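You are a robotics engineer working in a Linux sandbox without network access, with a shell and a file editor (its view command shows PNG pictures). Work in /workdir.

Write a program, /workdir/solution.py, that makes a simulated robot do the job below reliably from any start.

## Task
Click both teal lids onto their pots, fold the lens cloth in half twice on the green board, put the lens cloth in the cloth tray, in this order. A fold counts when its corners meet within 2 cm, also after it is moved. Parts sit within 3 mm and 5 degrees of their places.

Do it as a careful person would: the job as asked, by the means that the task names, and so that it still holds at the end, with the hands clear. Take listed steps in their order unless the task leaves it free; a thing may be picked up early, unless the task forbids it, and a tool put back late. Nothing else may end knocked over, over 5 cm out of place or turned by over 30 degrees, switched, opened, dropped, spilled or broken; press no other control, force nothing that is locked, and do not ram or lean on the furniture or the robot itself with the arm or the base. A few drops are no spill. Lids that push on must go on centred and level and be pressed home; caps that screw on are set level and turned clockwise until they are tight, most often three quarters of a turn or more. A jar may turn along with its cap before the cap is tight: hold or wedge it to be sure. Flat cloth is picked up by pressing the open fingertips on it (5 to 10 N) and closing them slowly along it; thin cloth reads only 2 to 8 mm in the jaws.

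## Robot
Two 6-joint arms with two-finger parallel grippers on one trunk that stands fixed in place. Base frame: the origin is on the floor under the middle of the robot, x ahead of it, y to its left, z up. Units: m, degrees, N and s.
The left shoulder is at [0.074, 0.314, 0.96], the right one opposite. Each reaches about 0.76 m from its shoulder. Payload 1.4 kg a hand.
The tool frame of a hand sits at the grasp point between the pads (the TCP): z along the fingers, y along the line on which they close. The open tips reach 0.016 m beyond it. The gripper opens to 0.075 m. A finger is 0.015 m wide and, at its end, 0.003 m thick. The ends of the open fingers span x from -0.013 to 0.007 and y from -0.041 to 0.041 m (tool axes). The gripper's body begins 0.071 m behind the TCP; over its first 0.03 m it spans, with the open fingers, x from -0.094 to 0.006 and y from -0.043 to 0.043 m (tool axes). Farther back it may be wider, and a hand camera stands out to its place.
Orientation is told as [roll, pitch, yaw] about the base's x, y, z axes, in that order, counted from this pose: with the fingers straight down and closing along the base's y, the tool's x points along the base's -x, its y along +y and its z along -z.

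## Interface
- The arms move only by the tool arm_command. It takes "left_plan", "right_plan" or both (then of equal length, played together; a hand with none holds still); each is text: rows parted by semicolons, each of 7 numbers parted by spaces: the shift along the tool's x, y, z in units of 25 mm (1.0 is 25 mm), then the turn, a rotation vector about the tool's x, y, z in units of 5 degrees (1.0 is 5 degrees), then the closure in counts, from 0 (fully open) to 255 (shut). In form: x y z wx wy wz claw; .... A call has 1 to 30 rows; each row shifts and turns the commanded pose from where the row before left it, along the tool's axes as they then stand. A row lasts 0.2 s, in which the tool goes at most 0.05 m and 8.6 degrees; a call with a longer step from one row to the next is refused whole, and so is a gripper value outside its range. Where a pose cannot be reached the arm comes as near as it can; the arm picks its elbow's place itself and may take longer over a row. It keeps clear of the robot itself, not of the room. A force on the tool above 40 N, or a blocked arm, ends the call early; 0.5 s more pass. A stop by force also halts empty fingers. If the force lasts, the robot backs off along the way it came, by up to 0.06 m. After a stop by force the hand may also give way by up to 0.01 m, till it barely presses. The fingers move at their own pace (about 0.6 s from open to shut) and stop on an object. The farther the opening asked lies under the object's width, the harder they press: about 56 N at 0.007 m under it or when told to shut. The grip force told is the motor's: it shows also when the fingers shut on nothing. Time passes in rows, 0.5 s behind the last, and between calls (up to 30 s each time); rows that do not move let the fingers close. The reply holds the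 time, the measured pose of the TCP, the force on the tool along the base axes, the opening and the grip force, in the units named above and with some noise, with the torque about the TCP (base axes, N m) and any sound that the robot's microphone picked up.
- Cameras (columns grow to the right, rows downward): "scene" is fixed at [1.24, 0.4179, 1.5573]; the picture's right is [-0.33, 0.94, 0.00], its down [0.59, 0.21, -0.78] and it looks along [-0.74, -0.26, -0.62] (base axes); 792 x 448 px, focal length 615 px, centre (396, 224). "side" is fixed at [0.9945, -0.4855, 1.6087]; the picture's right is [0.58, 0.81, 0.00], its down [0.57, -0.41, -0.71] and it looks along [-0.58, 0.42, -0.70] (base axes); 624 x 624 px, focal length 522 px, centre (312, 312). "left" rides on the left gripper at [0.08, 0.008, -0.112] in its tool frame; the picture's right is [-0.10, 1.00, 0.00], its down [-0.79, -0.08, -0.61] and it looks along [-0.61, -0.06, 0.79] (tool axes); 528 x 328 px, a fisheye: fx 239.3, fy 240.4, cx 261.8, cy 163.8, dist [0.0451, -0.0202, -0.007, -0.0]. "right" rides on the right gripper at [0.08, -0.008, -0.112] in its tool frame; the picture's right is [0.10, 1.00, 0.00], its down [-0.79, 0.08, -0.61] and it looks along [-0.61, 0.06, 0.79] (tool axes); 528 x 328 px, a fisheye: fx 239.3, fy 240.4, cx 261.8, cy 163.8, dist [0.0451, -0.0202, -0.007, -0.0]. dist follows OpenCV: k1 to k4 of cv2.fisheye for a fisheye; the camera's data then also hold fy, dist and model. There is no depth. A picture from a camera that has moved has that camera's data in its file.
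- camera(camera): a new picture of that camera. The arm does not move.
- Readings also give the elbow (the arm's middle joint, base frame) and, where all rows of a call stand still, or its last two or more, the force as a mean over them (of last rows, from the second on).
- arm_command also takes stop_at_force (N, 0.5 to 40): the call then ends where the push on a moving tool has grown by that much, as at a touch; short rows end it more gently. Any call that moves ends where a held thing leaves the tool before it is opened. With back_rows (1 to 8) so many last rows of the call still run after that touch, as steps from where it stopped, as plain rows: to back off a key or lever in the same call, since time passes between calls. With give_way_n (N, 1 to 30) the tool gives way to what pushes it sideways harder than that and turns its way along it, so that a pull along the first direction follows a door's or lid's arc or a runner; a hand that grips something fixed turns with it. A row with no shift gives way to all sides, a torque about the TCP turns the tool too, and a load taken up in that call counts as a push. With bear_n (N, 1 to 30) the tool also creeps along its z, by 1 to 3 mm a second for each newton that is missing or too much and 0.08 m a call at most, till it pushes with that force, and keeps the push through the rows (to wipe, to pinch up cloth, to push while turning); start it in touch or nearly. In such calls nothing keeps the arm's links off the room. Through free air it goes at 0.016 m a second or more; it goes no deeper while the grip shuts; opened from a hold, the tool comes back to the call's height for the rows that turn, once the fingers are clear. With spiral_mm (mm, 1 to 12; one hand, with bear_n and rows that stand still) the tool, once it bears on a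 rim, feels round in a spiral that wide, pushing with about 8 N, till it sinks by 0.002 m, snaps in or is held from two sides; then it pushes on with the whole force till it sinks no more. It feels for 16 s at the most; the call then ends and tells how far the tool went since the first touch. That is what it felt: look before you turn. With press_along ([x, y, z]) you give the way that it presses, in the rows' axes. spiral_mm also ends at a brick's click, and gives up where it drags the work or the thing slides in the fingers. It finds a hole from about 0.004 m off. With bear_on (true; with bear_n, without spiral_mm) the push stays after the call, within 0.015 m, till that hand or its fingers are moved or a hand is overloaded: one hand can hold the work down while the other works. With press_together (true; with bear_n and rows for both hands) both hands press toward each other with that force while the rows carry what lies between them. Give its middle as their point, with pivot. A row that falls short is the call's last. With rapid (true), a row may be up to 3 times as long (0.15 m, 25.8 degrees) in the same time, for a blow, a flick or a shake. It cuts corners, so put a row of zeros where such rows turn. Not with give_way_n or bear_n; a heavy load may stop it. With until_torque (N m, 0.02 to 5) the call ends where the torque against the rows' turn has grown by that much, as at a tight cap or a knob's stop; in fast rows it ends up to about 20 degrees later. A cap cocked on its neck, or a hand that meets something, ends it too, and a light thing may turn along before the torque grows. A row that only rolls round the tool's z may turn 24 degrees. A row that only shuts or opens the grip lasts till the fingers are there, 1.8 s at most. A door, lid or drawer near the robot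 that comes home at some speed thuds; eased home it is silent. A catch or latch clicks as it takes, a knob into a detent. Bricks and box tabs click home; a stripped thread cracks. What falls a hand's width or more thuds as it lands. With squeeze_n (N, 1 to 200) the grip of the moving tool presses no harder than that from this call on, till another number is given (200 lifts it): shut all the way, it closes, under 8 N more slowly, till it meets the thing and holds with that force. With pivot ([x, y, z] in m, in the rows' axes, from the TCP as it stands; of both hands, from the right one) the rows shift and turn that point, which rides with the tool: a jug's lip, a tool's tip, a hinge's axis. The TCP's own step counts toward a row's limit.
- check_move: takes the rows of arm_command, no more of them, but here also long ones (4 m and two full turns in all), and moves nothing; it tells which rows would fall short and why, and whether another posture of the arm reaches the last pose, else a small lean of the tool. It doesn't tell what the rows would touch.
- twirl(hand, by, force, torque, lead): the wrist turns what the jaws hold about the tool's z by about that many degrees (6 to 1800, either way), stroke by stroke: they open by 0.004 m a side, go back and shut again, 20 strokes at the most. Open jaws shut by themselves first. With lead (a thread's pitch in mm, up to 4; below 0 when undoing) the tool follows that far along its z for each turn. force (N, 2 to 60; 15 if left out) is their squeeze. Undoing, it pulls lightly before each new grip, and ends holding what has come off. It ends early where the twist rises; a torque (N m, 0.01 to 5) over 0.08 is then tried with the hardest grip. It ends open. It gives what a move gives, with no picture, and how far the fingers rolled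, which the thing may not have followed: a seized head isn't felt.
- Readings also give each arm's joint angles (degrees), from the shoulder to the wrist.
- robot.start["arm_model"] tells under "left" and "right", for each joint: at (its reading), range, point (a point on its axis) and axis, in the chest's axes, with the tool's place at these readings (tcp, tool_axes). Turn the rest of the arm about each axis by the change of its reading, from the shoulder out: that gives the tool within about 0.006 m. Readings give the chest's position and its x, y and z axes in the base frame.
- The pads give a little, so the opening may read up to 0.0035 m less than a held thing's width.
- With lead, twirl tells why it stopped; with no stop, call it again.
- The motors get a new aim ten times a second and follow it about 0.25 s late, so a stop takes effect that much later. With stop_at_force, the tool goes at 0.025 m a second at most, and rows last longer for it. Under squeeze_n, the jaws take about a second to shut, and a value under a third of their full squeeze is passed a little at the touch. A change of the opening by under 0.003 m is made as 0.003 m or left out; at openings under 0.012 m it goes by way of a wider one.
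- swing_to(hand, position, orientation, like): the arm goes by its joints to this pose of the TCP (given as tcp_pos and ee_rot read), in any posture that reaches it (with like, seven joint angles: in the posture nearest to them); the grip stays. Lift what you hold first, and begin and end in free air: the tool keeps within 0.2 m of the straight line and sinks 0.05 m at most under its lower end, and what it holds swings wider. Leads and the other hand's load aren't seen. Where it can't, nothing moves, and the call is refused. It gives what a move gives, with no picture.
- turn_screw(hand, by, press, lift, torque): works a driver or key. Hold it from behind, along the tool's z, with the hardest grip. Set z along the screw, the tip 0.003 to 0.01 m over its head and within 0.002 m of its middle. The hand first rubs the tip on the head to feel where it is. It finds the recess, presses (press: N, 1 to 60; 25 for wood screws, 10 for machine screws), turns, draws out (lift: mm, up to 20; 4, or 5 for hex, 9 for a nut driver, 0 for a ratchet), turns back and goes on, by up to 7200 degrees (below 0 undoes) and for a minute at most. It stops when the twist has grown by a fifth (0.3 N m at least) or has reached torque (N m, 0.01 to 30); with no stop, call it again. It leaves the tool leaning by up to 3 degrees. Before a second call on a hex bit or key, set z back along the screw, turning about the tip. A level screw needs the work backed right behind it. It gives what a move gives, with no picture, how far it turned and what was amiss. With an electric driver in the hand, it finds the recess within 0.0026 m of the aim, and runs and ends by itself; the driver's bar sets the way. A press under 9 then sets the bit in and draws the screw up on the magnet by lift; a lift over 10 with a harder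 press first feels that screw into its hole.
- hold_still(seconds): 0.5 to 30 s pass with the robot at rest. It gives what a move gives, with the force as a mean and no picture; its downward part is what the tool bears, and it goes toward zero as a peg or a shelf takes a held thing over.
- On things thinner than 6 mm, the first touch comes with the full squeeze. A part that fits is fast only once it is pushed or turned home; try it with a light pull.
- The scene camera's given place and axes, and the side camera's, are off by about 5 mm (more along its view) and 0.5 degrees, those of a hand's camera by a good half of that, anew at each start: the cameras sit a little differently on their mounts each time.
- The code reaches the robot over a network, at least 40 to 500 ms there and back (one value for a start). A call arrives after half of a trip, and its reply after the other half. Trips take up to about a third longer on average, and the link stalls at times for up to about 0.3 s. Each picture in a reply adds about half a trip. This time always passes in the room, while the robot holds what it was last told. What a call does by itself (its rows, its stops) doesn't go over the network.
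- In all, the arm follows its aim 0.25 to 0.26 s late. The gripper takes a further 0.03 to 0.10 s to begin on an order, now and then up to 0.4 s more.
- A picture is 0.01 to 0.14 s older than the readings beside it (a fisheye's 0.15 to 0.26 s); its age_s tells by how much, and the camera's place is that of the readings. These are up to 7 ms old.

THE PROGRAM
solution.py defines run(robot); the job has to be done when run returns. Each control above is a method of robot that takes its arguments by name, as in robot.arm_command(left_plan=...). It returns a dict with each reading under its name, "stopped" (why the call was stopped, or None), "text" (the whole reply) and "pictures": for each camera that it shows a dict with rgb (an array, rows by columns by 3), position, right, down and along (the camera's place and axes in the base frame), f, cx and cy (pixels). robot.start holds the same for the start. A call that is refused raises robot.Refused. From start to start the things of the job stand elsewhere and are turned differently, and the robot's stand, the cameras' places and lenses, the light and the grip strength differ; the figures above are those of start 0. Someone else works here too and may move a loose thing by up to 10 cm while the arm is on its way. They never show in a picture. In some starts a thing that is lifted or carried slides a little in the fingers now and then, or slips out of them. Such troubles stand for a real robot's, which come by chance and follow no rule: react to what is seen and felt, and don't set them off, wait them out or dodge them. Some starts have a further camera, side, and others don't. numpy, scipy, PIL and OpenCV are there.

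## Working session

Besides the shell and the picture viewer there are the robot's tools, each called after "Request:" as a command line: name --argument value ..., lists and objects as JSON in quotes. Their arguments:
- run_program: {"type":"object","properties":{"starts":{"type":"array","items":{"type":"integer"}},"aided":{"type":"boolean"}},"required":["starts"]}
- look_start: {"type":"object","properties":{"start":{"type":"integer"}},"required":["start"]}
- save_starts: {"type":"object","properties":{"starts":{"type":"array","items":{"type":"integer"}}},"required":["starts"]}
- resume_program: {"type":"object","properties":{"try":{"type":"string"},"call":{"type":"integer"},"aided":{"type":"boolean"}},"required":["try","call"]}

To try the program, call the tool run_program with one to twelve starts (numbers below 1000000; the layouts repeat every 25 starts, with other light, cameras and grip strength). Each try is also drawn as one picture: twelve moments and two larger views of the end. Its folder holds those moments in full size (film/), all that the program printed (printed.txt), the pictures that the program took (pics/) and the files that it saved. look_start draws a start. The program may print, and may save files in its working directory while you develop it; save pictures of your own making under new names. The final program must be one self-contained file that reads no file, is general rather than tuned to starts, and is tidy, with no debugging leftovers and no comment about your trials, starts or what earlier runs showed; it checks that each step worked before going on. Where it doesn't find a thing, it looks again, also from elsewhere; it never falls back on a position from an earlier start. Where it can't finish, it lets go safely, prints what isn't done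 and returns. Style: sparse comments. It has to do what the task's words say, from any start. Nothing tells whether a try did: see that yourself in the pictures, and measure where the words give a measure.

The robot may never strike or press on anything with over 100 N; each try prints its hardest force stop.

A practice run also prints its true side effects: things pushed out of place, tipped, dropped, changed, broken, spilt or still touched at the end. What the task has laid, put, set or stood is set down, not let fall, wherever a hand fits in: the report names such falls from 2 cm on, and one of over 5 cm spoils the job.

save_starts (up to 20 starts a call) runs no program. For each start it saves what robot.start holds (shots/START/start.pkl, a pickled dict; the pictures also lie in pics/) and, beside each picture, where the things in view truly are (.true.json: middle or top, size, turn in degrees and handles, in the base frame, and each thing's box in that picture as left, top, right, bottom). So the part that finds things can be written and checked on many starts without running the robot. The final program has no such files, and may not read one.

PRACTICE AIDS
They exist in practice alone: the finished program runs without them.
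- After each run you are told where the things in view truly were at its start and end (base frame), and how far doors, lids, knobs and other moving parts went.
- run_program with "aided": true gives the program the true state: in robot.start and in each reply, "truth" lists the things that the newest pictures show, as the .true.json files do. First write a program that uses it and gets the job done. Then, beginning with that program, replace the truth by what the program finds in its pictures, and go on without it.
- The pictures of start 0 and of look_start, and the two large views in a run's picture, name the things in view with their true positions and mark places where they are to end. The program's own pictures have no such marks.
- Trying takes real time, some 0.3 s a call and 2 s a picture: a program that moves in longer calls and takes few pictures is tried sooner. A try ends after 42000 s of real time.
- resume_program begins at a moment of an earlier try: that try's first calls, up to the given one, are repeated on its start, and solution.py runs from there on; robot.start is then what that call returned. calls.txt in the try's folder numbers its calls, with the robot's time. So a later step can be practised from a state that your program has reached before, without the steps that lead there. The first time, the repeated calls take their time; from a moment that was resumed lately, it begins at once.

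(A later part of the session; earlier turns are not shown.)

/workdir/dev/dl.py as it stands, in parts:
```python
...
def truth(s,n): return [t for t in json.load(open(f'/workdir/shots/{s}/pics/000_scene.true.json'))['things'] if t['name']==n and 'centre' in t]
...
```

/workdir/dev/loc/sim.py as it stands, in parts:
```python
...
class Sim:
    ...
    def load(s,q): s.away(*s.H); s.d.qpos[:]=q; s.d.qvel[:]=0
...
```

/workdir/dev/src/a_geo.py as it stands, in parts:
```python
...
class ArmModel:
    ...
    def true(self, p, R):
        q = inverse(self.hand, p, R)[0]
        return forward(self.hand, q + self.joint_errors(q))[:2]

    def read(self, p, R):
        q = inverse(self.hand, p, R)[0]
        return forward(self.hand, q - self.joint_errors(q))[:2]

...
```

```bash
cd /workdir/dev; cat src/f_cloth.py
```

```text
# ---------------------------------------------------------------- handling the cloth

class Slip(Trouble):
    """The cloth is not held or does not lie as meant; another try may do better."""


def leaning(hand, p, yaw, tilt=0.0):
    """Pose with the fingertips at p and about that yaw and tilt, leaning outward no more than reach asks."""
    out = heading(hand, p)
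    R = aim(np.clip(wrap(yaw - out), -100, 100), tilt)
    poses = [with_tip_at(p, rot_z(out) @ rot_y(-lean) @ R) for lean in np.r_[0:100:2.5, 0:-40:-2.5]]
    return max(poses, key=lambda pose: min(leeway(hand, *pose), 4))


def touching(p, R):
    """Pose in which the lowest edge of the fingers' ends lies at p."""
    return p - R @ (TIP + vec(min(0.01, -R[2, 0] * 0.07), 0, 0)), R


def least_tilt(hand, xy, yaw, least=0.0):
    for tilt in np.arange(least, 41, 2.5):
        if all(leeway(hand, *touching(at(xy, z), aim(yaw, tilt))) > 1 for z in (TABLE_Z, BOARD_Z + 0.03)):
            return tilt
    return np.inf


def level_grip(hand, xy, ridges, turn=0.0):
    """Place, yaw and tilt for level jaws that pinch up a ridge along one of these bearings and can then turn."""
    out = heading(hand, xy)
    yaws = np.add.outer(ridges, np.arange(-180, 180, 7.5))
    costs = (np.abs(wrap(yaws - np.c_[ridges], 180)) + np.maximum(np.abs(wrap(yaws + turn - out)) - 90, 0)
             + np.abs(wrap(yaws - out)) / 20)
    for yaw in yaws.ravel()[np.argsort(costs.ravel())]:
        if least_tilt(hand, xy, yaw) < 45:
            return xy, wrap(yaw), least_tilt(hand, xy, yaw)
    raise Slip("the cloth is out of reach")


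class Handling:
    """Pinches, carries and lays the cloth. A hand's pull is the bearing along which the cloth leaves it."""

    def __init__(self, arms, board):
        self.arms, self.board = arms, board
        self.held = {}  # For each hand that holds, its yaw less its pull.
        self.shape = None

    def see(self, hand=None):
        """The outline in the scene camera's picture, and in one that a free hand takes from above."""
        arms = self.arms
        maps = [cloth_map(arms.look("scene"), self.board)]
        self.shape = Shape(maps)
        if hand:
            arms.swing({hand: overhead(arms, hand, at(self.shape.middle, BOARD_Z), 0.3)}, rest=2)
            self.shape = Shape(maps + [cloth_map(arms.look(hand), self.board)])
        return self.shape

    def see_again(self, hand):
        return Shape([cloth_map(self.arms.look(hand), self.board)], self.shape)

    def spot(self, x, y, height):
        return at(self.board.place((x, y)), BOARD_Z + height)

    def holds(self, hand):
        return self.arms.width(hand) > 0.0005

    def check(self, stopped=None):
        if stopped or not all(self.holds(hand) for hand in self.held):
            raise Slip(stopped or "the cloth is not in the fingers")

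    def toe(self, hand):
        p, R = self.arms.pose(hand)
        return p + R @ (TIP + vec(0.01, 0, 0))

    def shut(self, hands, force):
        """Press the open fingertips on the cloth and close them slowly."""
        arms = self.arms
        for rows in (5, 1, 1):
            arms.press({hand: -force * UP for hand in hands}, pace=2)
            if not arms.grip({hand: 0.0 for hand in hands}, rows, squeeze_n=200):
                break
            arms.opening.update({hand: arms.width(hand) for hand in hands})
        arms.relax(*hands)

    def pinch(self, grips, marks, pulls, width=0.04):
        """grips hold for each hand the place, yaw and tilt of its jaws, and marks the corner that the place goes by."""
        arms, shifts = self.arms, {hand: np.zeros(2) for hand in grips}

        def above(rise):
            return {hand: touching(at(xy + shifts[hand], self.board.height(xy) + rise), aim(yaw, tilt))
                    for hand, (xy, yaw, tilt) in grips.items()}

        for force in (7, 10, 13):
            self.check(arms.swing({hand: (*leaning(hand, at(xy, BOARD_Z + 0.08), yaw, tilt), width)
                                   for hand, (xy, yaw, tilt) in grips.items()}, rest=2))
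            for hand in grips:
                shifts[hand] = min((tip.place - marks[hand] for tip in self.see_again(hand).tips()), key=norm)
                if norm(shifts[hand]) > 0.025:
                    log(self, 'moved', hand, mm(shifts[hand]))  # DEBUG
                    raise Slip("the cloth is not where it was")
            self.check(arms.move({hand: [pose] for hand, pose in above(0.018).items()}, step=0.03, rest=1))
            arms.settle(above(0.015), 0.0015, 2)
            arms.move({hand: [pose] for hand, pose in above(0.003).items()}, step=0.008)
            self.shut(grips, force)
            offs = {h: mm(arms.pose(h)[0] - above(0)[h][0]) for h in grips}  # DEBUG
            arms.move({hand: [pose] for hand, pose in above(0.025).items()}, step=0.012, rest=1)
            for h in grips: log(self, 'pinch', h[0], 'yaw', round(grips[h][1]), 'tilt', grips[h][2], 'shift', mm(shifts[h]), 'off', offs[h], 'w', arms.width(h))  # DEBUG
            self.held.update({hand: yaw - pulls[hand] for hand, (_, yaw, _) in grips.items() if self.holds(hand)})
            grips = {hand: grip for hand, grip in grips.items() if hand not in self.held}
            if not grips:
                return
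        raise Slip("the cloth would not be pinched up")

    def pull(self, hand):
        return bearing(self.arms.aimed(hand)[1][:, 1]) - 90 - self.held[hand]

    def pose(self, hand, p, pull):
        return leaning(hand, p, pull + self.held[hand])

    def carry(self, paths, step=0.03, rest=0):
        """paths hold for each hand a list of the fingertips' places and pulls."""
        self.check(self.arms.move({hand: [self.pose(hand, *point) for point in path] for hand, path in paths.items()},
                                  step=step, rest=rest))

    def let_go(self, *hands, back=(0, 0), width=0.03):
        """Open, draw the fingers back and up out of the cloth, and park."""
        arms = self.arms
        arms.grip({hand: width for hand in hands}, 3)
        arms.move({hand: [self.pose(hand, arms.tip(hand) + at(back, rise), self.pull(hand)) for rise in (0.015, 0.08)]
                   for hand in hands}, step=0.025)
        for hand in hands:
            del self.held[hand]
        arms.park(*hands)

    def set_down(self):
        """Lower whatever is still held onto the bench, and clear the hands."""
        arms = self.arms
        self.held = {hand: 0.0 for hand in HANDS if arms.opening[hand] == 0 and self.holds(hand)}
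        for hand in HANDS:
            if hand not in self.held:
                p, R = arms.aimed(hand)
                arms.go(hand, (p, R, 0.03), (at(p, max(p[2], 0.87)), R))
                arms.park(hand)
        if len(self.held) == 1:
            hand, = self.held
            if arms.tip(hand)[2] > BOARD_Z + 0.06:
                arms.go(hand, *(self.pose(hand, p, self.pull(hand)) for p in (
                    at(arms.tip(hand), 1.15), self.spot(-0.04, 0.1, 0.36), self.spot(-0.08, -0.08, 0.03))), step=0.03)
        if self.held:
            arms.move({hand: [self.pose(hand, at(arms.tip(hand), BOARD_Z + 0.012), self.pull(hand))]
                       for hand in self.held}, step=0.02)
            self.let_go(*self.held)

    def lay(self, length, end, stretch=0.008):
        """Lift the cloth taut between the hands and trail it toward the robot, so that they end at that depth."""
        left, right = self.arms.tip("left"), self.arms.tip("right")
        middle, way, yaw = (left + right) / 2, bearing(left - right), self.board.yaw + 90
        height = length + 0.03
        far = min(end + 1.3 * height, 0.17)

        def taut(path):
            return {hand: [(p + sense * at(toward(line), 0) * (norm(left - right) + stretch) / 2, line + 90 + 90 * sense)
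                           for p, line in path] for hand, sense in (("left", 1), ("right", -1))}

        self.carry(taut([(middle + 0.25 * length * UP, way), (middle + 0.75 * length * UP, way + 0.3 * wrap(yaw - way)),
                         (self.spot((far + end) / 2, 0, height + 0.01), yaw), (self.spot(far, 0, height), yaw)]), rest=3)
        self.carry(taut([(self.spot(far + (end - far) * t, 0, height + (0.01 - height) * t), yaw)
                         for t in (0.25, 0.5, 0.75, 1)]), rest=1)

    def drape(self, hand, yaw, end, end_yaw, clear):
        """Hang the folded cloth from one hand and trail it to the left, rolling the hand down after it."""
        arms, here, way = self.arms, self.toe(hand), at(toward(end_yaw + 90), 0)
        length, run = 0.185, 0.25

        def rolled(p, roll):
            return with_tip_at(p, rot_exp(-np.radians(roll) * at(toward(end_yaw), 0)) @ aim(end_yaw, 15))

        roll = max(range(32, -1, -4), key=lambda roll: min(leeway(hand, *rolled(end + 0.01 * UP, roll)), 4))
        start = end - run * way + length * UP
        self.check(arms.go(hand, *(leaning(hand, at(here, BOARD_Z + z), yaw, 15) for z in (0.04, 0.11, clear)),
                           *(leaning(hand, p, end_yaw, 15) for p in (at(start, BOARD_Z + clear), start)),
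                           step=0.03, rest=3))
        note(self, 'hang')  # DEBUG
        path = [rolled(start + (end - start) * t, roll * t) for t in (0.25, 0.5, 0.75, 1)]
        self.check(arms.go(hand, *path, step=0.03, rest=1))
        note(self, 'laid', 'roll', roll)  # DEBUG
        arms.grip({hand: 0.012}, 3)
        del self.held[hand]
        out = end - 0.035 * path[-1][1][:, 2]
        arms.go(hand, rolled(out, roll), step=0.012)
        arms.go(hand, rolled(out + 0.06 * UP, roll / 2))
        arms.park(hand)


class Cloth(Handling):
    """Spreads the cloth, folds it twice and lays it in the tray; what goes wrong is begun anew."""

    def run(self, tries=8):
        for _ in range(tries):
            try:
                self.spread()
                self.halve()
                self.quarter()
                self.put_away()
                return
            except Slip as slip:
                note(self, 'SLIP', slip)  # DEBUG
                self.set_down()
                if self.arms.robot.t > LIMIT: return  # DEBUG
        raise Trouble("the cloth would not fold neatly")

    # ------------------------------------------------------------ spreading

    def pinch_corner(self, hand, tip, pull, later):
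        """A ridge along one of its edges leaves a corner smooth."""
        grip = level_grip(hand, tip.place + 0.033 * tip.inward, [bearing(way) for way in tip.ways], later - pull)
        self.pinch({hand: grip}, {hand: tip.place}, {hand: pull})

    def pinch_edge(self, tip):
        """Held a little way from a corner, the cloth will hang askew."""
        side = int(np.argmax(tip.runs))
        sense, length = 1 - 2 * side, np.clip(tip.runs[side] - 0.01, 0.08, 0.1)
        way = tip.ways[side]
        pull = bearing(way) + sense * 50
        grip = level_grip("right", tip.place + length * way + 0.027 * sense * across(way), [pull], 90 - pull)
        self.pinch({"right": grip}, {"right": tip.place}, {"right": pull})

    def trail(self, length):
        """Hang the cloth from the right hand and draw it over the board; returns the corner that trails."""
        arms, depth, way = self.arms, -0.06, self.board.yaw + 90
        first = 0.14 + np.clip(-0.12 - self.board.centre[1], 0, 0.06)
        for _ in range(3):
            here, pull, start = arms.tip("right"), self.pull("right"), self.spot(depth, first, length + 0.06)
            self.carry({"right": [(at(here + (start - here) * t, z), pull)
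                                  for t, z in ((0, 0.88), (0.15, 1.05), (0.4, start[2]))]})
            self.check(arms.swing({"right": self.pose("right", start, way)}, rest=3))
            self.carry({"right": [(self.spot(depth, first - y * (length + 0.05), 0.02 + z * length), way) for y, z in (
                (0, 1), (0.15, 0.88), (0.4, 0.7), (0.6, 0.48), (0.8, 0.25), (1, 0))]}, rest=1)
            tip = self.see().farthest(way)
            note(self, 'trail', tipinfo(self, tip, 'right'))  # DEBUG
            x = self.board.local(tip.place)[0]
            if x > -0.15 and norm(tip.place - BASE["left"][:2]) < 0.62:
                return tip
            depth = np.clip(depth - 0.7 * (x + 0.07), -0.15, 0.02)
        raise Slip("no corner came within reach")

    def spread(self):
        """Each hanging brings out a further corner, till the hands hold two that are neighbours."""
        arms = self.arms
        tip = min(self.see("right").tips(), key=lambda tip: norm(tip.place) + max(abs(tip.angle - 90) - 12, 0) / 100)
        note(self, 'first', tipinfo(self, tip))  # DEBUG
        self.pinch_corner("right", tip, bearing(tip.inward), 90)
        tip = self.trail(0.43)
        self.let_go("right")
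        self.pinch_edge(tip)
        tip = self.trail(0.35)
        if norm(tip.place - arms.tip("right")[:2]) < 0.27:
            raise Slip("the cloth hangs bunched")
        self.pinch_corner("left", tip, bearing(arms.tip("right")[:2] - tip.place), -90)
        self.lay(0.24, -0.17, 0.012)
        self.let_go("right")
        tip = self.see().farthest(self.board.yaw)
        note(self, 'triangle', tipinfo(self, tip, 'left'))  # DEBUG
        self.pinch_corner("right", tip, bearing(arms.tip("left")[:2] - tip.place), 90)
        self.lay(0.29, -0.18)
        self.let_go(*HANDS)

    # ------------------------------------------------------------ folding

    def halve(self):
        """Hang the flat cloth from the middles of its sides and lay it down doubled."""
        shape, middles = self.see(), {}
        corners = {hand: shape.farthest(self.board.yaw + sense * 45) for hand, sense in zip(HANDS, (1, -1))}
        for (hand, tip), sense in zip(corners.items(), (1, -1)):
            rim = [shape.along(tip.index, sense * length) for length in np.arange(0.1, 0.3, TOP.cell)]
            middles[hand] = min(rim, key=lambda p: abs(norm(p - tip.place) - SIDE / 2))
        line = middles["left"] - middles["right"]
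        note(self, 'flat', 'area', round(shape.area / SIDE ** 2, 2), 'across', mm(norm(line)), mm(norm(corners['left'].place - corners['right'].place)), *[tipinfo(self, t) for t in corners.values()])  # DEBUG
        if shape.area < 0.68 * SIDE ** 2 or norm(line) < 0.28 or any(
                abs(tip.angle - 90) > 15 or min(tip.runs) < 0.15 for tip in corners.values()):
            raise Slip("the cloth did not spread flat")
        way = bearing(line)
        self.pinch({hand: level_grip(hand, middles[hand] - sense * 0.023 * unit(line), [way], self.board.yaw + 90 - way)
                    for hand, sense in zip(HANDS, (1, -1))}, {hand: tip.place for hand, tip in corners.items()},
                   {"left": way + 180, "right": way}, 0.045)
        self.lay(0.14, np.clip(0.375 - self.board.centre[0], -0.135, -0.06))
        self.let_go(*HANDS, back=-0.04 * toward(self.board.yaw), width=0.018)

    def edge_gap(self, hand, out):
        """How far beyond the toe of the touching fingers the cloth ends, along that bearing."""
        view, ahead, beside = self.arms.look(hand), np.arange(-0.02, 0.035, 0.00025), np.arange(-0.012, 0.013, 0.004)
        points = self.toe(hand) + beside[:, None, None] * at(toward(out + 90), 0) + ahead[:, None] * at(toward(out), 0)
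        green = view.sample(hues(view.smooth(0.6))[0], view.pixel(points))
        level = (np.median(green[:, :12]) + np.median(green[:, -12:])) / 2
        return np.median(ahead[np.cumsum(green - level, 1).argmin(1)])

    def land(self, hand, p, R):
        arms = self.arms
        arms.go(hand, touching(p + 0.008 * UP, R), step=0.012)
        arms.settle({hand: touching(p + 0.007 * UP, R)}, 0.0008)
        arms.go(hand, touching(p, R), step=0.005)
        arms.press({hand: -3 * UP})

    def pinch_crease(self, hand, box):
        """Right at the crease the fingers catch both layers; anywhere else they take the upper one alone."""
        arms, R, out = self.arms, aim(box.yaw, 10), at(toward(box.yaw), 0)
        spot = at(box.place((0.005 - box.half[0], 0)), BOARD_Z + 0.005)
        for inset, force in ((0.003, 8), (0.002, 11), (0.005, 11), (0.001, 13)):
            arms.go(hand, (*touching(spot + 0.025 * UP, R), 0.045))
            for _ in range(3):
                self.land(hand, spot, R)
                off = self.edge_gap(hand, box.yaw + 180) - inset
                log(self, 'crease gap', round(1000 * (off + inset), 1), mm(self.toe(hand) - spot))  # DEBUG
                if abs(off) < 0.0015:
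                    break
                spot = spot + out * ((self.toe(hand) - spot) @ out - off)
                arms.relax(hand)
                arms.go(hand, touching(self.toe(hand) + 0.012 * UP, R), step=0.01)
            self.shut([hand], force)
            log(self, 'crease w', arms.width(hand))  # DEBUG
            if self.holds(hand):
                return self.toe(hand)
            arms.go(hand, touching(self.toe(hand) + 0.02 * UP, R), step=0.01)
        raise Slip("the crease would not be pinched up")

    def quarter(self):
        """Raise a ridge of both layers across the doubled cloth, hang it from that, and lay it down."""
        arms = self.arms
        box = Box(self.see().rim, self.board.yaw)
        note(self, 'half', boxinfo(self, box))  # DEBUG
        hand = "left" if least_tilt("left", box.place((0.02, 0)), box.yaw, 10) <= 20 else "right"
        arms.swing({hand: (*leaning(hand, at(box.place((-0.07, 0)), BOARD_Z + 0.09), box.yaw, 10), 0.045)}, rest=2)
        box = Box(self.see_again(hand).rim, self.board.yaw)
        log(self, hand, boxinfo(self, box))  # DEBUG
        if np.abs(2 * box.half - (SIDE / 2, SIDE)).max() > 0.018 or box.ragged > 0.012:
            raise Slip("the first fold is uneven")
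        crease, R = at(self.pinch_crease(hand, box), BOARD_Z), aim(box.yaw, 10)
        arms.go(hand, touching(crease + 0.085 * UP, R), step=0.015, rest=1)
        arms.go(hand, touching(crease + 0.008 * UP, R), step=0.015)
        arms.grip({hand: 0.014}, 2)
        arms.go(hand, touching(crease + 0.07 * UP, R), step=0.02, rest=1)
        note(self, 'primed')  # DEBUG
        ridge = crease + 0.098 * at(toward(box.yaw), 0)
        R = aim(box.yaw, min(least_tilt(hand, ridge, box.yaw, 10), 30))
        arms.go(hand, (*touching(ridge + 0.07 * UP, R), 0.04), touching(ridge + 0.04 * UP, R), rest=1)
        arms.settle({hand: touching(ridge + 0.035 * UP, R)}, 0.001, 2)
        arms.look(hand)  # DEBUG
        for height, opening in ((0.021, 0.015), (0.011, 0.0)):
            arms.go(hand, touching(ridge + height * UP, R), step=0.006, rest=1)
            arms.grip({hand: opening}, 3, squeeze_n=200)
        self.held[hand] = 0.0
        note(self, 'straddle', mm(self.toe(hand) - ridge), cams=[hand])  # DEBUG
        if arms.width(hand) < 0.0025:
            raise Slip("only one layer was caught")
        x = max(-0.05, 0.4 - self.board.centre[0])
        y = next((y for y in np.arange(0.04, 0.12, 0.02)
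                  if least_tilt("left", self.board.place((x - 0.02, y - 0.012)), self.board.yaw) <= 25), 0.12)
        self.drape(hand, box.yaw, self.spot(x, y, 0.012), self.board.yaw, 0.21)

    # ------------------------------------------------------------ putting away

    def scoop(self, box):
        """The outer finger sweeps the folded edge, with all its layers, against the inner one, which stays."""
        arms, hand, out, still = self.arms, "left", at(toward(box.yaw + 90), 0), np.zeros(3)
        middle, width = at(box.place((0, box.half[1] - 0.014)), BOARD_Z), 0.047
        R = aim(box.yaw, min(least_tilt(hand, middle, box.yaw, 10), 40))
        arms.go(hand, (*touching(middle + 0.025 * UP, R), width), rest=1)
        arms.settle({hand: touching(middle + 0.02 * UP, R)}, 0.0015, 2)
        arms.go(hand, touching(middle + 0.003 * UP, R), step=0.008)
        arms.press({hand: -10 * UP}, pace=2)
        inner = arms.tip(hand) @ out - arms.width(hand) / 2
        lag = 0.005
        for opening in (0.036, 0.025, 0.014, 0.0):
            shift = arms.asked[hand][1].T @ out * (-(arms.opening[hand] - opening) / 2 - lag)
            if arms.send({hand: [(shift, still, arms.opening[hand]), (still, still, opening)]}, squeeze_n=200):
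                arms.press({hand: -10 * UP}, pace=2)
            lag = 0.8 * np.clip(arms.tip(hand) @ out - arms.width(hand) / 2 - inner, -0.005, 0.005)
        arms.grip({hand: 0.0})
        arms.relax(hand)
        self.held[hand] = 0.0
        note(self, 'scoop', mm(self.toe(hand) - middle), cams=[hand])  # DEBUG

    def put_away(self):
        arms, hand = self.arms, "left"
        tray = search(arms, hand, LEFT_PLACES[::-1], find_tray, "the cloth tray")
        box = Box(self.see(hand).rim, self.board.yaw)
        note(self, 'quarter', boxinfo(self, box))  # DEBUG
        closeups(self, box)  # DEBUG
        arms.swing({hand: (*leaning(hand, at(box.place((0, 0.065)), BOARD_Z + 0.08), box.yaw, 10), 0.047)}, rest=2)
        box = Box(self.see_again(hand).rim, self.board.yaw)
        log(self, boxinfo(self, box))  # DEBUG
        if np.abs(2 * box.half - SIDE / 2).max() > 0.03 or box.ragged > 0.016:
            raise Slip("the second fold is uneven")
        self.scoop(box)
        self.check()
        self.drape(hand, box.yaw, at(tray.place((0.01, 0.045)), tray.floor + 0.014), tray.yaw, 0.26)
        box = Box(self.see(hand).rim, tray.yaw)
        note(self, 'tray', boxinfo(self, box), 'in tray', mm(tray.local(box.centre)))  # DEBUG
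        closeups(self, box)  # DEBUG
        arms.park(hand)
```

```bash
cd /workdir/dev; cat src/dbg.py v.py b; cat t14.py t23.py
```

```text
import json as _json, pickle as _pickle, os as _os
LIMIT=520
class Spy:
    """Development only: logs calls, keeps the truth and the pictures."""
    def __init__(s,robot):
        s.r=robot; s.start=robot.start; s.Refused=robot.Refused; s.n=0; s.f=open('log.jsonl','w'); s.g=open('notes.txt','w'); s.truth={}; s.keep(robot.start); s.t=robot.start.get('time',0); s.p=open('pics.pkl','wb')
    def keep(s,r):
        new={}
        for t in r.get('truth') or []:
            if 'centre' in t: new.setdefault(t['name'],[]).append(t)
        s.truth.update(new)
    def say(s,*a): print(f'[{s.n}] t{round(s.t)}',*a,file=s.g,flush=True)
    def __getattr__(s,name):
        def f(**k):
            r=getattr(s.r,name)(**k); s.n+=1; s.keep(r); s.t=r.get('time',s.t)
            d={a:b for a,b in r.items() if a not in('pictures','text','truth')}; d['n']=s.n; d['call']=name
            d['args']={a:(b if not a.endswith('_plan') else b.count(';')+1) for a,b in k.items()}
            d['truth']=[t for n in('lens cloth','teal lid','lens pad holder','green board','cloth tray') for t in s.truth.get(n,[])]
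            s.f.write(_json.dumps(d,default=lambda o:np.asarray(o).tolist())+'\n'); s.f.flush()
            return r
        return f
    def lids(s): return [(mm(l['centre']),l['tilt']) for l in s.truth.get('teal lid',[])]
_look=Arms.look
def _keeping(arms,name):
    v=_look(arms,name); spy=arms.robot; d=dict(v.__dict__); d['rgb']=cv2.imencode('.jpg',v.rgb[...,::-1],[cv2.IMWRITE_JPEG_QUALITY,97,cv2.IMWRITE_JPEG_SAMPLING_FACTOR,cv2.IMWRITE_JPEG_SAMPLING_FACTOR_444])[1]
    _pickle.dump((spy.n,name,d),spy.p); spy.p.flush(); return v
Arms.look=_keeping
def mm(v): return np.round(np.asarray(v)*1000).astype(int).tolist()
def cloth_truth(spy): return (spy.truth.get('lens cloth') or [None])[0]
def say_hand(arms,h,t=''):
    r=arms.reply; arms.robot.say(t,h,'tip',mm(arms.tip(h)),'F',r.get(h+'_mean force',r[h+'_force']),'w',r[h+'_width'],r['stopped'] or '')
def log(cl,*a): cl.arms.robot.say('  ',*a)
def tipinfo(cl,tip,hand=None):
    c=cloth_truth(cl.arms.robot); s=f'tip{mm(cl.board.local(tip.place))} a{round(tip.angle)} runs{mm(tip.runs)}'
    if c: d=norm(true_corners(cl)[:,:2]-cl.board.local(tip.place)); s+=f' c{d.argmin()}:{mm(d.min())}'
    return s+(f' dist{mm(norm(tip.place-cl.arms.tip(hand)[:2]))}' if hand else '')
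def boxinfo(cl,b): return f'box{mm(2*b.half)} at{mm(cl.board.local(b.centre))} yaw{b.yaw-cl.board.yaw:.0f} rag{mm(b.ragged)} wx{mm([b.span(0,k) for k in(.6,-.6)])} wy{mm([b.span(1,k) for k in(.6,-.6)])}'
def true_corners(cl):
    spy=cl.arms.robot; P=np.array(cloth_truth(spy)['own_corners']); t=(spy.truth.get('green board') or [None])[0]; B=Board(t['centre'][:2],cl.board.yaw) if t else cl.board
    return np.c_[B.local(P),P[:,2]-BOARD_Z]
def note(cl,t,*more,cams=('scene',)):
    a=cl.arms; spy=a.robot
    if t in('hang','laid','primed','SLIP','straddle','scoop'):
        for c in cams: a.look(c)
    c=cloth_truth(spy); x=''
    if c:
        P=true_corners(cl); k=np.argsort(P[:,1]); x=f"{mm(P[:,:2])}"
        if t in('half','primed','straddle'): x=f'pairs {mm(P[k[2]]-P[k[3]])} {mm(P[k[0]]-P[k[1]])} span {mm(P[k[2:],1].mean()-P[k[:2],1].mean())}'
        if t in('quarter','tray','hang','laid','scoop'): x=f'GAP {mm(norm(P[:,None]-P[None]).max())} rel {mm(P[:,:2]-P[:,:2].mean(0))}'
        x+=f" open {c['lies_open']} top {mm(c['top_z']-BOARD_Z)}"
    spy.say(t,*more,x,*[f'{h[0]}:w{a.width(h)}' for h in cl.held])
def closeups(cl,b):
    a=cl.arms; K=at(b.place(b.half*(1,-1)),BOARD_Z)
    for z in(.13,): a.swing({'left':(*overhead(a,'left',K,z+.05),.075)},rest=2); a.look('left'); log(cl,'closeup')
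def save_cal(arms,board,key):
    _os.makedirs('/workdir/dev/cal',exist_ok=True)
    _pickle.dump(({h:(m.errors,m.mount) for h,m in arms.models.items()},arms.fixed_poses,board.centre,board.yaw),open(f'/workdir/dev/cal/{key}.pkl','wb'))
def run_key(): return _os.path.basename(_os.getcwd()).split('start')[1].split('_')[0]
def load_cal(robot):
    sh=_pickle.load(open(f'/workdir/shots/{run_key()}/start.pkl','rb'))
    keep=robot.start; robot.start=sh; arms=Arms(robot); robot.start=keep
    if 'left_tcp_pos' not in keep: keep=robot.hold_still(seconds=0.5)
    arms.reply=keep; arms.asked={h:arms.reading(h) for h in HANDS}; arms.opening={h:(0.0 if keep[h+'_finger_force']>3 else min(FULL_WIDTH,arms.width(h))) for h in HANDS}
    m,arms.fixed_poses,c,y=_pickle.load(open(f'/workdir/dev/cal/{run_key()}.pkl','rb'))
    for h in HANDS: arms.models[h].errors,arms.models[h].mount=m[h]
    return arms,Board(c,y)
def begin(robot):
    spy=Spy(robot)
    if _os.path.exists(f'/workdir/dev/cal/{run_key()}.pkl'):
        arms,board=load_cal(spy)
        if spy.start.get('time',1)==0: arms.park(*HANDS)
    else:
        arms=Arms(spy); board=rough_board(arms.look('scene')); arms.park(*HANDS); board,ok=calibrate(arms,board); spy.say('calibrated',ok); save_cal(arms,board,run_key())
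    _pickle.dump((board.centre,board.yaw),open('board.pkl','wb'))
    return arms,board
import os; os.environ.setdefault('MODS','a_geo b_robot c_lids d_see f_cloth')
exec(open('/workdir/dev/dl.py').read())
def pics(run):
    out=[]; f=open(f'/workdir/runs/{run}/pics.pkl','rb')
    while True:
        try: n,c,d=pickle.load(f)
        except Exception: return out
        d['rgb']=cv2.imdecode(d['rgb'],1)[...,::-1].copy(); out.append((n,c,mkview(d)))
def logs(run): return {d['n']:d for d in map(json.loads,open(f'/workdir/runs/{run}/log.jsonl'))}
def boardof(run): return Board(*pickle.load(open(f'/workdir/runs/{run}/board.pkl','rb')))
def rn(a): r,s=a.split('_'); return f'{int(r):03}_start{s}'
if __name__=='__main__':
    # v.py mode cols size RUN_START:n,n,a-b ...   mode: raw | top (cloth map from above) | crop
    mode,cols,S=sys.argv[1],int(sys.argv[2]),int(sys.argv[3]); ims=[]
    for a in sys.argv[4:]:
        run,ns=a.split(':'); run=rn(run); L=logs(run); B=boardof(run); P=pics(run); want=[]
        for t in ns.split(','):
            if '-' in t: lo,hi=map(int,t.split('-')); want+=[p for p in P if lo<=p[0]<=hi]
            else: want.append([p for p in P if p[0]<=int(t)][-1])
        for n,c,v in want:
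            T=[t for t in L[n]['truth'] if t['name']=='lens cloth']; W=float(os.environ.get('W',.5))
            if mode=='raw': im=cv2.resize(v.rgb,None,fx=S/v.width,fy=S/v.width,interpolation=cv2.INTER_AREA)
            elif mode=='top':
                m=T[0]['centre'][:2] if T else B.centre; im,px=topimg(v,m,W/2,z=.762,cell=W/S)
                try:
                    Sh=Shape([cloth_map(v,B)]); cv2.polylines(im,[px(Sh.rim)],True,(0,0,255),1)
                    for t in Sh.tips(): cv2.circle(im,tuple(px(t.place).tolist()),2,(255,255,255),-1)
                except Trouble: pass
                for j,p in enumerate(T[0]['own_corners'] if T else []): w=tuple(px(p).tolist()); cv2.circle(im,w,3,(255,0,0),1); cv2.putText(im,str(j),w,0,.45,(255,0,0),1)
            else:
                cc=np.array(T[0]['centre'])+vec(0,0,.01); u=v.pixel(cc); k=S/(W*v.focal[0]/norm(cc-v.p))
                if c in HANDS: u=v.pixel(v.tool[0]+v.tool[1]@TIP); k=S/float(os.environ.get("PX",400))
                o=vec(S/2,S*.42); im=cv2.warpAffine(v.rgb,np.c_[k*np.eye(2),o-k*u],(S,int(S*.8)),flags=cv2.INTER_CUBIC)
                for j,p in enumerate(T[0]['own_corners']): w=tuple(np.round((v.pixel(p)-u)*k+o).astype(int).tolist()); cv2.circle(im,w,3,(255,0,0),1); cv2.putText(im,str(j),w,0,.45,(255,0,0),1)
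            ims.append(label(im,f'{run[1:].replace("start","")} {n} {c}'))
    grid(ims,min(cols,len(ims)),'/workdir/dev/s1.png')
#!/bin/bash
cd /workdir/dev; ./build.sh a_geo.py b_robot.py c_lids.py d_see.py f_cloth.py dbg.py "$@"
exec(open('dl.py').read())
for s in range(25):
    b=[t for t in truth(s,'green board')][0]; c=truth(s,'lens cloth')[0]; t=truth(s,'cloth tray')[0]; h=truth(s,'lens pad holder')[0]
    B=Board(b['centre'][:2],wrap(b['yaw'],90))
    rl=[norm(B.place((x,.13))-BASE['left'][:2]) for x in(-.14,0,.14)]; rr=[norm(B.place((x,-.13))-BASE['right'][:2]) for x in(-.14,0,.14)]
    print(s,mm(b['centre'][:2]),round(B.yaw),'L',mm(rl),'R',mm(rr),'cloth',mm(B.local(c['centre'])),'c3',mm(B.local(c['own_corners'][3])),'holder',mm(B.local(h['centre'])),'tray',mm(B.local(t['centre'])),'side' in start(s)['pictures'])
import os; os.environ['MODS']='a_geo b_robot c_lids d_see f_cloth'
exec(open('dl.py').read())
for s in range(25):
    tb=truth(s,'green board')[0]; B=Board(tb['centre'][:2],wrap(tb['yaw'],90)); y=B.yaw; xc=max(-.155,.345-B.centre[0]); out=f'{s:2} {mm(B.centre)} {y:3.0f}'
    def mt(h,l,z=0.):
        return next((t for t in range(10,42,2) if all(leeway(h,*touching(at(B.place(l),BOARD_Z+r),aim(y,t)))>1 for r in(0,.04))),99)
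    for h in HANDS:
        out+=f' | {h[0]} C{mt(h,(xc,0))} S{mt(h,(xc+.098,0))}'; rs=[]
        for ye in(0.,.04,.08,.12):
            G=at(B.place((max(-.06,.40-B.centre[0]),ye)),BOARD_Z+.012); X=at(toward(y),0)
            rs.append(next((r for r in range(32,-30,-4) if all(leeway(h,*with_tip_at(G-k*R[:,2],R))>1 for R in[rot_exp(-X*np.radians(r))@aim(y,15)] for k in(0,.03))),-99))
        out+=f' roll{rs}'
    out+=f" scoop {[mt('left',(max(-.06,.40-B.centre[0])-.02,ye-.012)) for ye in (0,.04,.08,.12)]}"
    print(out)
```

```bash
cd /workdir/dev; cat dl.py | head -40; cat t26.py; cat > t27.py <<'E'
import os; os.environ['MODS']='a_geo b_robot c_lids d_see f_cloth'
exec(open('dl.py').read())
print({t['name'] for t in json.load(open('/workdir/shots/0/pics/000_scene.true.json'))} if 0 else '')
for s in range(25):
    out=f'{s:2}'
    for t in truth(s,'cream pot') or truth(s,'pot') or []:
        pass
    T=[t for f in __import__('glob').glob(f'/workdir/shots/{s}/pics/*scene.true.json') for t in json.load(open(f))] 
    if s==0: print([t['name'] if isinstance(t,dict) else t for t in T])
    break
E
python3 t27.py
```

```text
import json,glob,os,pickle,sys
for _f in os.environ.get('MODS','a_geo b_robot').split(): exec(open(f'/workdir/dev/src/{_f}.py').read())
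np.set_printoptions(suppress=True,linewidth=200)
def loadpic(f):
    d=json.load(open(f[:-4]+'.json')); d['rgb']=cv2.imread(f)[...,::-1].copy(); return d
def start(s): return pickle.load(open(f'/workdir/shots/{s}/start.pkl','rb'))
def truth(s,n): return [t for t in json.load(open(f'/workdir/shots/{s}/pics/000_scene.true.json'))['things'] if t['name']==n and 'centre' in t]
def mkview(d):
    v=View.__new__(View); v.__dict__.update(d); return v
def snaps(run): return [(n,c,mkview(d)) for n,c,d in pickle.load(open(f'/workdir/runs/{run}/snaps.pkl','rb'))]
def grid(ims,cols,out):
    h=max(i.shape[0] for i in ims); w=max(i.shape[1] for i in ims); rows=(len(ims)+cols-1)//cols
    S=np.zeros((rows*h,cols*w,3),np.uint8)
    for k,i in enumerate(ims): S[k//cols*h:k//cols*h+i.shape[0],k%cols*w:k%cols*w+i.shape[1]]=i
    cv2.imwrite(out,S[...,::-1])
def label(im,t):
    im=np.ascontiguousarray(im).copy(); cv2.putText(im,str(t),(3,14),0,0.5,(0,0,0),3); cv2.putText(im,str(t),(3,14),0,0.5,(0,255,255),1); return im
def mm(v): return np.round(np.asarray(v)*1000).astype(int).tolist()
class Replay:
    def __init__(s,run,st):
        s.start=start(st); s.files=sorted(f for f in glob.glob(f'/workdir/runs/{run}/pics/*.png') if not os.path.basename(f).startswith('000')); s.i=0
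        s.last=s.start
    def camera(s,camera):
        f=s.files[s.i]; s.i+=1; assert camera in f,(camera,f); return {'pictures':{camera:loadpic(f)}}
    def arm_command(s,**k): return s.start
def topimg(v,m,half,z=.757,cell=.001):
    P=Plan(np.asarray(m)-half,np.asarray(m)+half,cell); im,ok=P.draw(v,v.rgb,z); im=np.ascontiguousarray((im*ok[...,None].astype(np.uint8))[::-1,::-1].transpose(1,0,2))
    def px(p): i=P.index(np.asarray(p)[...,:2]); return np.round(np.stack([im.shape[1]-1-i[...,1],im.shape[0]-1-i[...,0]],-1)).astype(np.int32)
    return im,px
exec(open('v.py').read().split("if __name__")[0])
rows=[]
for run in sorted(os.path.basename(g) for g in glob.glob('../runs/082_*')):
  LL=logs(run); B=boardof(run); s=int(run.split('start')[1]); cal=pickle.load(open(f'cal/{s}.pkl','rb'))[0]; st=start(s)
  for n,c,v in pics(run):
    if c not in HANDS: continue
    M=ArmModel(c,st); M.errors,M.mount=cal[c]; base=M.errors.copy(); v.p,v.R=M.true_camera(*v.told)
    image=v.smooth(); P=[]
    for part in blobs(opened(hues(image)[0]>0.06,1),500)[:3]:
        pts,i,o=edge_points(v,part,image[...,1]-image[...,0]); P.append(pts[(hues(i)[0]>.1)&(hues(o)[0]<-.09)&(hues(o)[1]>2.6*hues(o)[0]-.1)][::4])
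    if not P: continue
    pix=np.concatenate(P); pix=pix[np.abs(B.beyond(v.on_level(pix,BOARD_Z)))<.06]; rays=v.own_rays(pix)
    if len(rays)<60: continue
    def mis(x):
        M.errors=base+np.r_[x,np.zeros(9)]; P,Q=M.true_camera(*v.told); return B.misfit(P,rays@Q.T)*240
    x=np.zeros(6)
    for sc in(10,2): x=least_squares(lambda x:np.r_[mis(x),x*.7],x,loss='cauchy',f_scale=sc,max_nfev=15).x
    m=mis(x); t1=M.true_tool(*v.told); M.errors=base; t0=M.true_tool(*v.told)
    if np.mean(np.abs(m)<1)<.75: continue
    cmds=[LL[k] for k in range(n,0,-1) if c+'_tcp_pos' in LL[k]]; d=cmds[0]; prev=cmds[1] if len(cmds)>1 else d
    R=v.told[1]@M.mount[1].T; p=v.told[0]-R@M.mount[0]; q=np.array(d[c+'_joint angles']); o=at(toward(heading(c,p)),0); sh=t1[0]-t0[0]
    rows.append((s,c,n,q[3],x[1:4].sum(),sh@o*1000,np.cross(o,sh)[2]*1000,sh[2]*1000,norm(p-d[c+'_tcp_pos'])*1000,*(q-prev[c+'_joint angles'])[[1,3,4]],*x))
pickle.dump(rows,open('/tmp/rows.pkl','wb'))
A=np.array([r[3:] for r in rows])
for lo,hi in((0,35),(35,42),(42,50),(50,60),(60,75),(75,100),(100,180)):
    k=(A[:,0]>=lo)&(A[:,0]<hi); print(lo,hi,k.sum(),'rms pitch,rad,lat,z,moved',np.round(np.sqrt((A[k,1:6]**2).mean(0)),1),'median abs',np.round(np.median(np.abs(A[k,1:6]),0),1))

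['time_s', 'things']
```

```bash
cd /workdir/dev; python3 - <<'E'
import os; os.environ['MODS']='a_geo b_robot c_lids d_see f_cloth'
exec(open('dl.py').read())
print(sorted({t['name'] for t in json.load(open('/workdir/shots/0/pics/000_scene.true.json'))['things']}))
import pickle
rows=pickle.load(open('/tmp/rows.pkl','rb'))
for r in sorted(rows,key=lambda r:r[3]):
    if r[3]<56: print(r[:3],np.round(r[3:],1))
E
```

```text
['cloth tray', 'green board', 'lens cloth', 'lens pad holder', 'teal lid']
(4, 'left', 265) [18.  -0.2  2.1  0.5 -4.7  0.4  0.6 -1.8  1.1 -0.   0.6 -0.1 -0.7  0.3 -0.7]
(21, 'left', 98) [26.4 -2.6 12.8  8.5 -2.8  0.5  2.7 -6.6  4.5  1.3  0.7  0.  -3.4 -1.7  1. ]
(24, 'left', 56) [28.4 -1.5  7.8  4.  -2.6  3.2 -1.2 -3.8  0.5  0.8  0.6 -0.1 -2.  -1.5  0.6]
(15, 'left', 29) [ 30.1  -0.2   0.    4.5   2.8   0.8   0.9 -16.9  17.5   0.5  -0.3  -0.    0.1  -0.3   0.1]
(21, 'left', 80) [ 32.3  -0.6   6.3   9.4 -12.    0.1   1.7  -1.8   1.8   1.3   1.2   0.6  -2.4  -1.6   1.2]
(24, 'left', 90) [ 32.4  -3.6  12.6   4.   14.6   0.7   2.6 -17.6  17.8   0.6  -0.6  -1.   -2.   -0.6   0.3]
(15, 'left', 41) [ 33.   -0.2   0.2   4.3   1.9   1.   -0.5 -15.5  16.2   0.5  -0.2  -0.    0.   -0.3   0.1]
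(15, 'left', 20) [ 33.1  -0.2   0.3   1.9   2.4   0.9  23.5 -47.5   5.1   0.3  -0.2  -0.1   0.   -0.3   0.1]
(2, 'left', 119) [ 33.6   2.6  -8.2   3.4 -13.4   3.8  42.7 -76.7  32.8   0.4   0.8   1.1   0.7  -0.1   0.1]
(24, 'left', 124) [ 33.6  -3.1  10.9   4.3  12.1   1.    2.4 -18.6  18.3   0.6  -0.5  -0.8  -1.9  -0.7   0.4]
(2, 'left', 28) [ 34.3   3.   -9.4   3.3 -15.    0.9  40.2 -74.   31.3   0.4   0.9   1.2   0.9  -0.1   0.1]
(2, 'left', 13) [ 34.7   2.8  -8.4   3.1 -14.3   0.8  40.7 -74.3  31.4   0.4   0.9   1.1   0.7  -0.2   0.1]
(2, 'left', 135) [ 34.7   2.2  -6.9   2.9 -11.2   2.8  40.5 -73.6  31.9   0.4   0.7   0.9   0.6  -0.2   0.1]
(2, 'left', 58) [ 35.    2.6  -8.1   3.1 -12.5   0.7  40.6 -73.9  30.6   0.4   0.7   1.    0.8  -0.1   0. ]
(2, 'left', 150) [ 35.8   2.4  -7.5   3.4 -11.8   0.7  39.  -71.2  30.5   0.4   0.7   1.    0.7  -0.2   0.1]
(24, 'left', 96) [ 35.9  -4.2  13.2   2.6  20.9   2.5  19.2 -31.7  16.3   0.4  -1.   -1.3  -1.8  -0.5   0.3]
(0, 'left', 146) [ 36.8  -0.1   1.2   1.3  -2.1   0.7  83.5 -81.   20.2   0.1   0.3  -0.1  -0.4   0.    0. ]
(15, 'left', 69) [ 37.   -0.1  -0.2   2.    2.3   1.    0.3 -15.2  16.3   0.2  -0.3   0.1   0.   -0.    0.1]
(2, 'left', 43) [ 37.3   1.6  -5.4   3.3  -7.5   0.7  40.4 -71.3  29.3   0.4   0.4   0.7   0.5  -0.1   0. ]
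(2, 'left', 80) [ 38.3   1.   -3.4   3.2  -5.1   0.4  39.7 -70.7  29.8   0.4   0.3   0.5   0.3  -0.1   0.1]
(7, 'left', 42) [ 39.3  -0.4   1.7  -1.3   0.6   0.4  22.6 -46.4  22.   -0.1   0.1  -0.2  -0.3  -0.2  -0.1]
(24, 'left', 81) [39.5 -0.6  3.9  1.8 -3.8  0.3 -0.3  0.9  0.2  0.4  0.5  0.1 -1.3 -1.   0.5]
(15, 'left', 145) [ 40.1  -0.2   0.5   1.7  -1.8   1.5  84.6 -77.7 -15.2   0.1  -0.1   0.7  -0.8   0.1   0.2]
(24, 'left', 115) [40.1 -0.7  4.1  1.9 -2.9  0.7  1.6 -3.2  3.5  0.4  0.4  0.1 -1.2 -0.9  0.5]
(12, 'left', 132) [ 40.6  -0.1   0.9   1.2  -1.3   1.5  81.9 -78.2  11.    0.1   0.1   0.   -0.3  -0.    0.2]
(24, 'left', 42) [ 40.8  -2.    6.9   2.4   8.7   1.2  30.6 -59.7  27.7   0.4  -0.3  -0.5  -1.2  -0.5   0.4]
(17, 'left', 149) [ 41.   -0.3   1.8   3.4  -1.7   3.2  84.4 -76.5  -1.9   0.3   0.2   0.   -0.5   0.1   0.2]
(21, 'left', 107) [41.5 -0.6  3.8  8.6 -9.2  0.7 -0.6 -9.8 11.5  1.1  0.7  0.9 -2.2 -0.9  0.7]
(17, 'right', 134) [ 41.6  -0.1   0.9  -3.2  -1.5   0.5  82.8 -76.6  -3.8  -0.3   0.2  -0.   -0.3  -0.1  -0.1]
(17, 'left', 13) [ 42.   -0.3   0.7   2.4   2.5   0.7  36.4 -68.5  30.3   0.3  -0.2  -0.1  -0.1  -0.4   0.2]
(15, 'left', 58) [ 42.1  -0.4   2.3   0.2  -0.8   1.2  38.5 -69.5  29.6   0.1   0.1   0.   -0.6  -0.3   0. ]
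(7, 'left', 53) [ 42.3  -0.1  -0.3  -0.    2.8   0.1  -1.5 -11.4  13.5   0.   -0.3  -0.1   0.3  -0.1   0. ]
(17, 'left', 117) [ 42.4  -0.3   1.    2.2  -1.5   1.1  81.7 -75.   -8.4   0.3  -0.1   0.5  -0.7  -0.3   0.3]
(17, 'left', 55) [ 42.5  -0.2   0.1   5.2   1.8   0.7  -0.7 -12.6  14.7   0.6  -0.2  -0.    0.1  -0.3   0.4]
(17, 'left', 25) [ 42.6  -0.3   0.8   2.6   1.5   0.8  -1.7 -11.2  14.4   0.3  -0.1  -0.1  -0.1  -0.3   0.2]
(4, 'left', 252) [ 42.8  -0.1   0.5  -1.6  -3.8   0.3  -5.4 -14.4  46.   -0.3  -0.2   1.2  -1.2   0.4  -0.5]
(10, 'right', 132) [ 42.9   0.1   0.8  -4.1  -0.8   0.9  80.1 -74.9  11.3  -0.5   0.5  -0.8   0.4   0.2  -0.2]
(10, 'left', 172) [ 43.2   0.2   0.5  -0.8  -1.9   1.   79.8 -74.4  13.7  -0.2   0.4  -0.3   0.1   0.3  -0.5]
(24, 'left', 112) [ 43.3  -2.6   8.7   2.1  11.3   3.5  29.8 -57.7  26.    0.3  -0.5  -0.7  -1.5  -0.5   0.3]
(12, 'right', 147) [ 43.4   0.1  -0.2  -2.6  -0.2   1.   80.  -74.2   3.6  -0.2   0.    0.    0.   -0.2   0. ]
(7, 'left', 182) [ 43.4  -0.2   1.3   1.7  -1.8   1.   83.2 -75.5 -12.5   0.1   0.2   0.   -0.5   0.    0.2]
(0, 'right', 78) [ 43.7   0.1   1.6  -2.2  -0.8   1.   79.7 -73.2  18.8  -0.3   0.8  -1.4   0.7   0.1  -0.1]
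(15, 'left', 176) [ 43.7  -0.2   1.3   4.2  -0.9   2.   79.8 -74.   10.    0.6   0.2  -0.1  -0.2  -0.3   0.3]
(10, 'right', 106) [ 44.    0.1   0.9  -4.2  -1.2   1.4  79.5 -73.4   5.3  -0.5   0.5  -0.6   0.2   0.2  -0.3]
(7, 'left', 65) [ 44.   -0.1   0.    2.5   1.5   1.1  28.6 -53.9  23.8   0.3  -0.2   0.1  -0.   -0.2  -0. ]
(17, 'left', 44) [ 44.4  -0.3   0.5   5.7   2.4   0.8  20.4 -41.9  20.9   0.7  -0.2  -0.1   0.   -0.3   0.3]
(7, 'left', 77) [ 45.   -0.1  -0.    0.2   1.8   0.5  -2.  -11.5  13.8   0.1  -0.2   0.    0.1  -0.1  -0.1]
(0, 'right', 107) [ 45.4   0.2   1.1  -4.8  -0.5   0.7  21.6 -25.3  -8.3  -0.6   0.7  -1.3   0.7   0.1  -0.3]
(10, 'right', 116) [ 45.6   0.    2.3  -0.9  -3.2   0.8  15.3 -14.6 -13.5  -0.1   1.   -1.1   0.2   0.    0. ]
(10, 'right', 188) [ 45.7   0.4 -17.9  -4.8   6.8   1.   80.4 -71.9 -13.4  -0.6  -6.2  10.1  -3.5   0.3  -0.6]
(4, 'left', 112) [ 45.7   0.    0.1   1.6  -2.3   0.8 -13.6  13.4  -2.9   0.2   0.    0.5  -0.5   0.1  -0.5]
(12, 'right', 192) [ 45.8  -0.    1.3   0.2  -1.1   0.3  79.2 -72.3   6.7   0.1   0.5  -0.7   0.2  -0.2   0.1]
(4, 'left', 102) [ 47.1  -0.   -0.1   0.   -2.2   1.   77.8 -71.8   6.7  -0.   -0.1   0.7  -0.6   0.2  -0.4]
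(15, 'right', 112) [ 47.5  -0.2   1.4  -4.5   0.6   1.8  18.2 -20.8 -10.6  -0.5   0.2  -0.5   0.1  -0.   -0. ]
(15, 'right', 161) [ 48.1  -0.2   0.9  -2.9  -1.    1.4  79.1 -69.8  -7.   -0.3   0.    0.2  -0.5   0.    0. ]
(21, 'left', 47) [49.6 -0.5  4.6 10.5 -7.   0.2  1.2 -6.7  0.9  1.3  0.8  0.3 -1.6 -1.   0.8]
(4, 'left', 248) [ 52.8   0.    1.3  -3.   -4.8   4.   69.5 -64.4   6.1  -0.3   0.6   0.1  -0.6   0.2  -0.5]
(24, 'left', 51) [52.9 -0.8  4.1  3.1 -2.1  0.7 -2.2 -9.9 13.9  0.5  0.4  0.1 -1.2 -0.7  0.4]
(21, 'left', 129) [ 55.5  -0.2  -1.7   0.9  -2.9   1.7   9.8 -18.5   1.1   0.2  -0.7   1.7  -1.2  -0.3  -0.3]
(21, 'left', 116) [ 55.9  -0.3  -1.8   0.5  -3.7   2.1  10.4 -18.6   0.7   0.   -0.9   2.4  -1.8  -0.1  -0.3]
```

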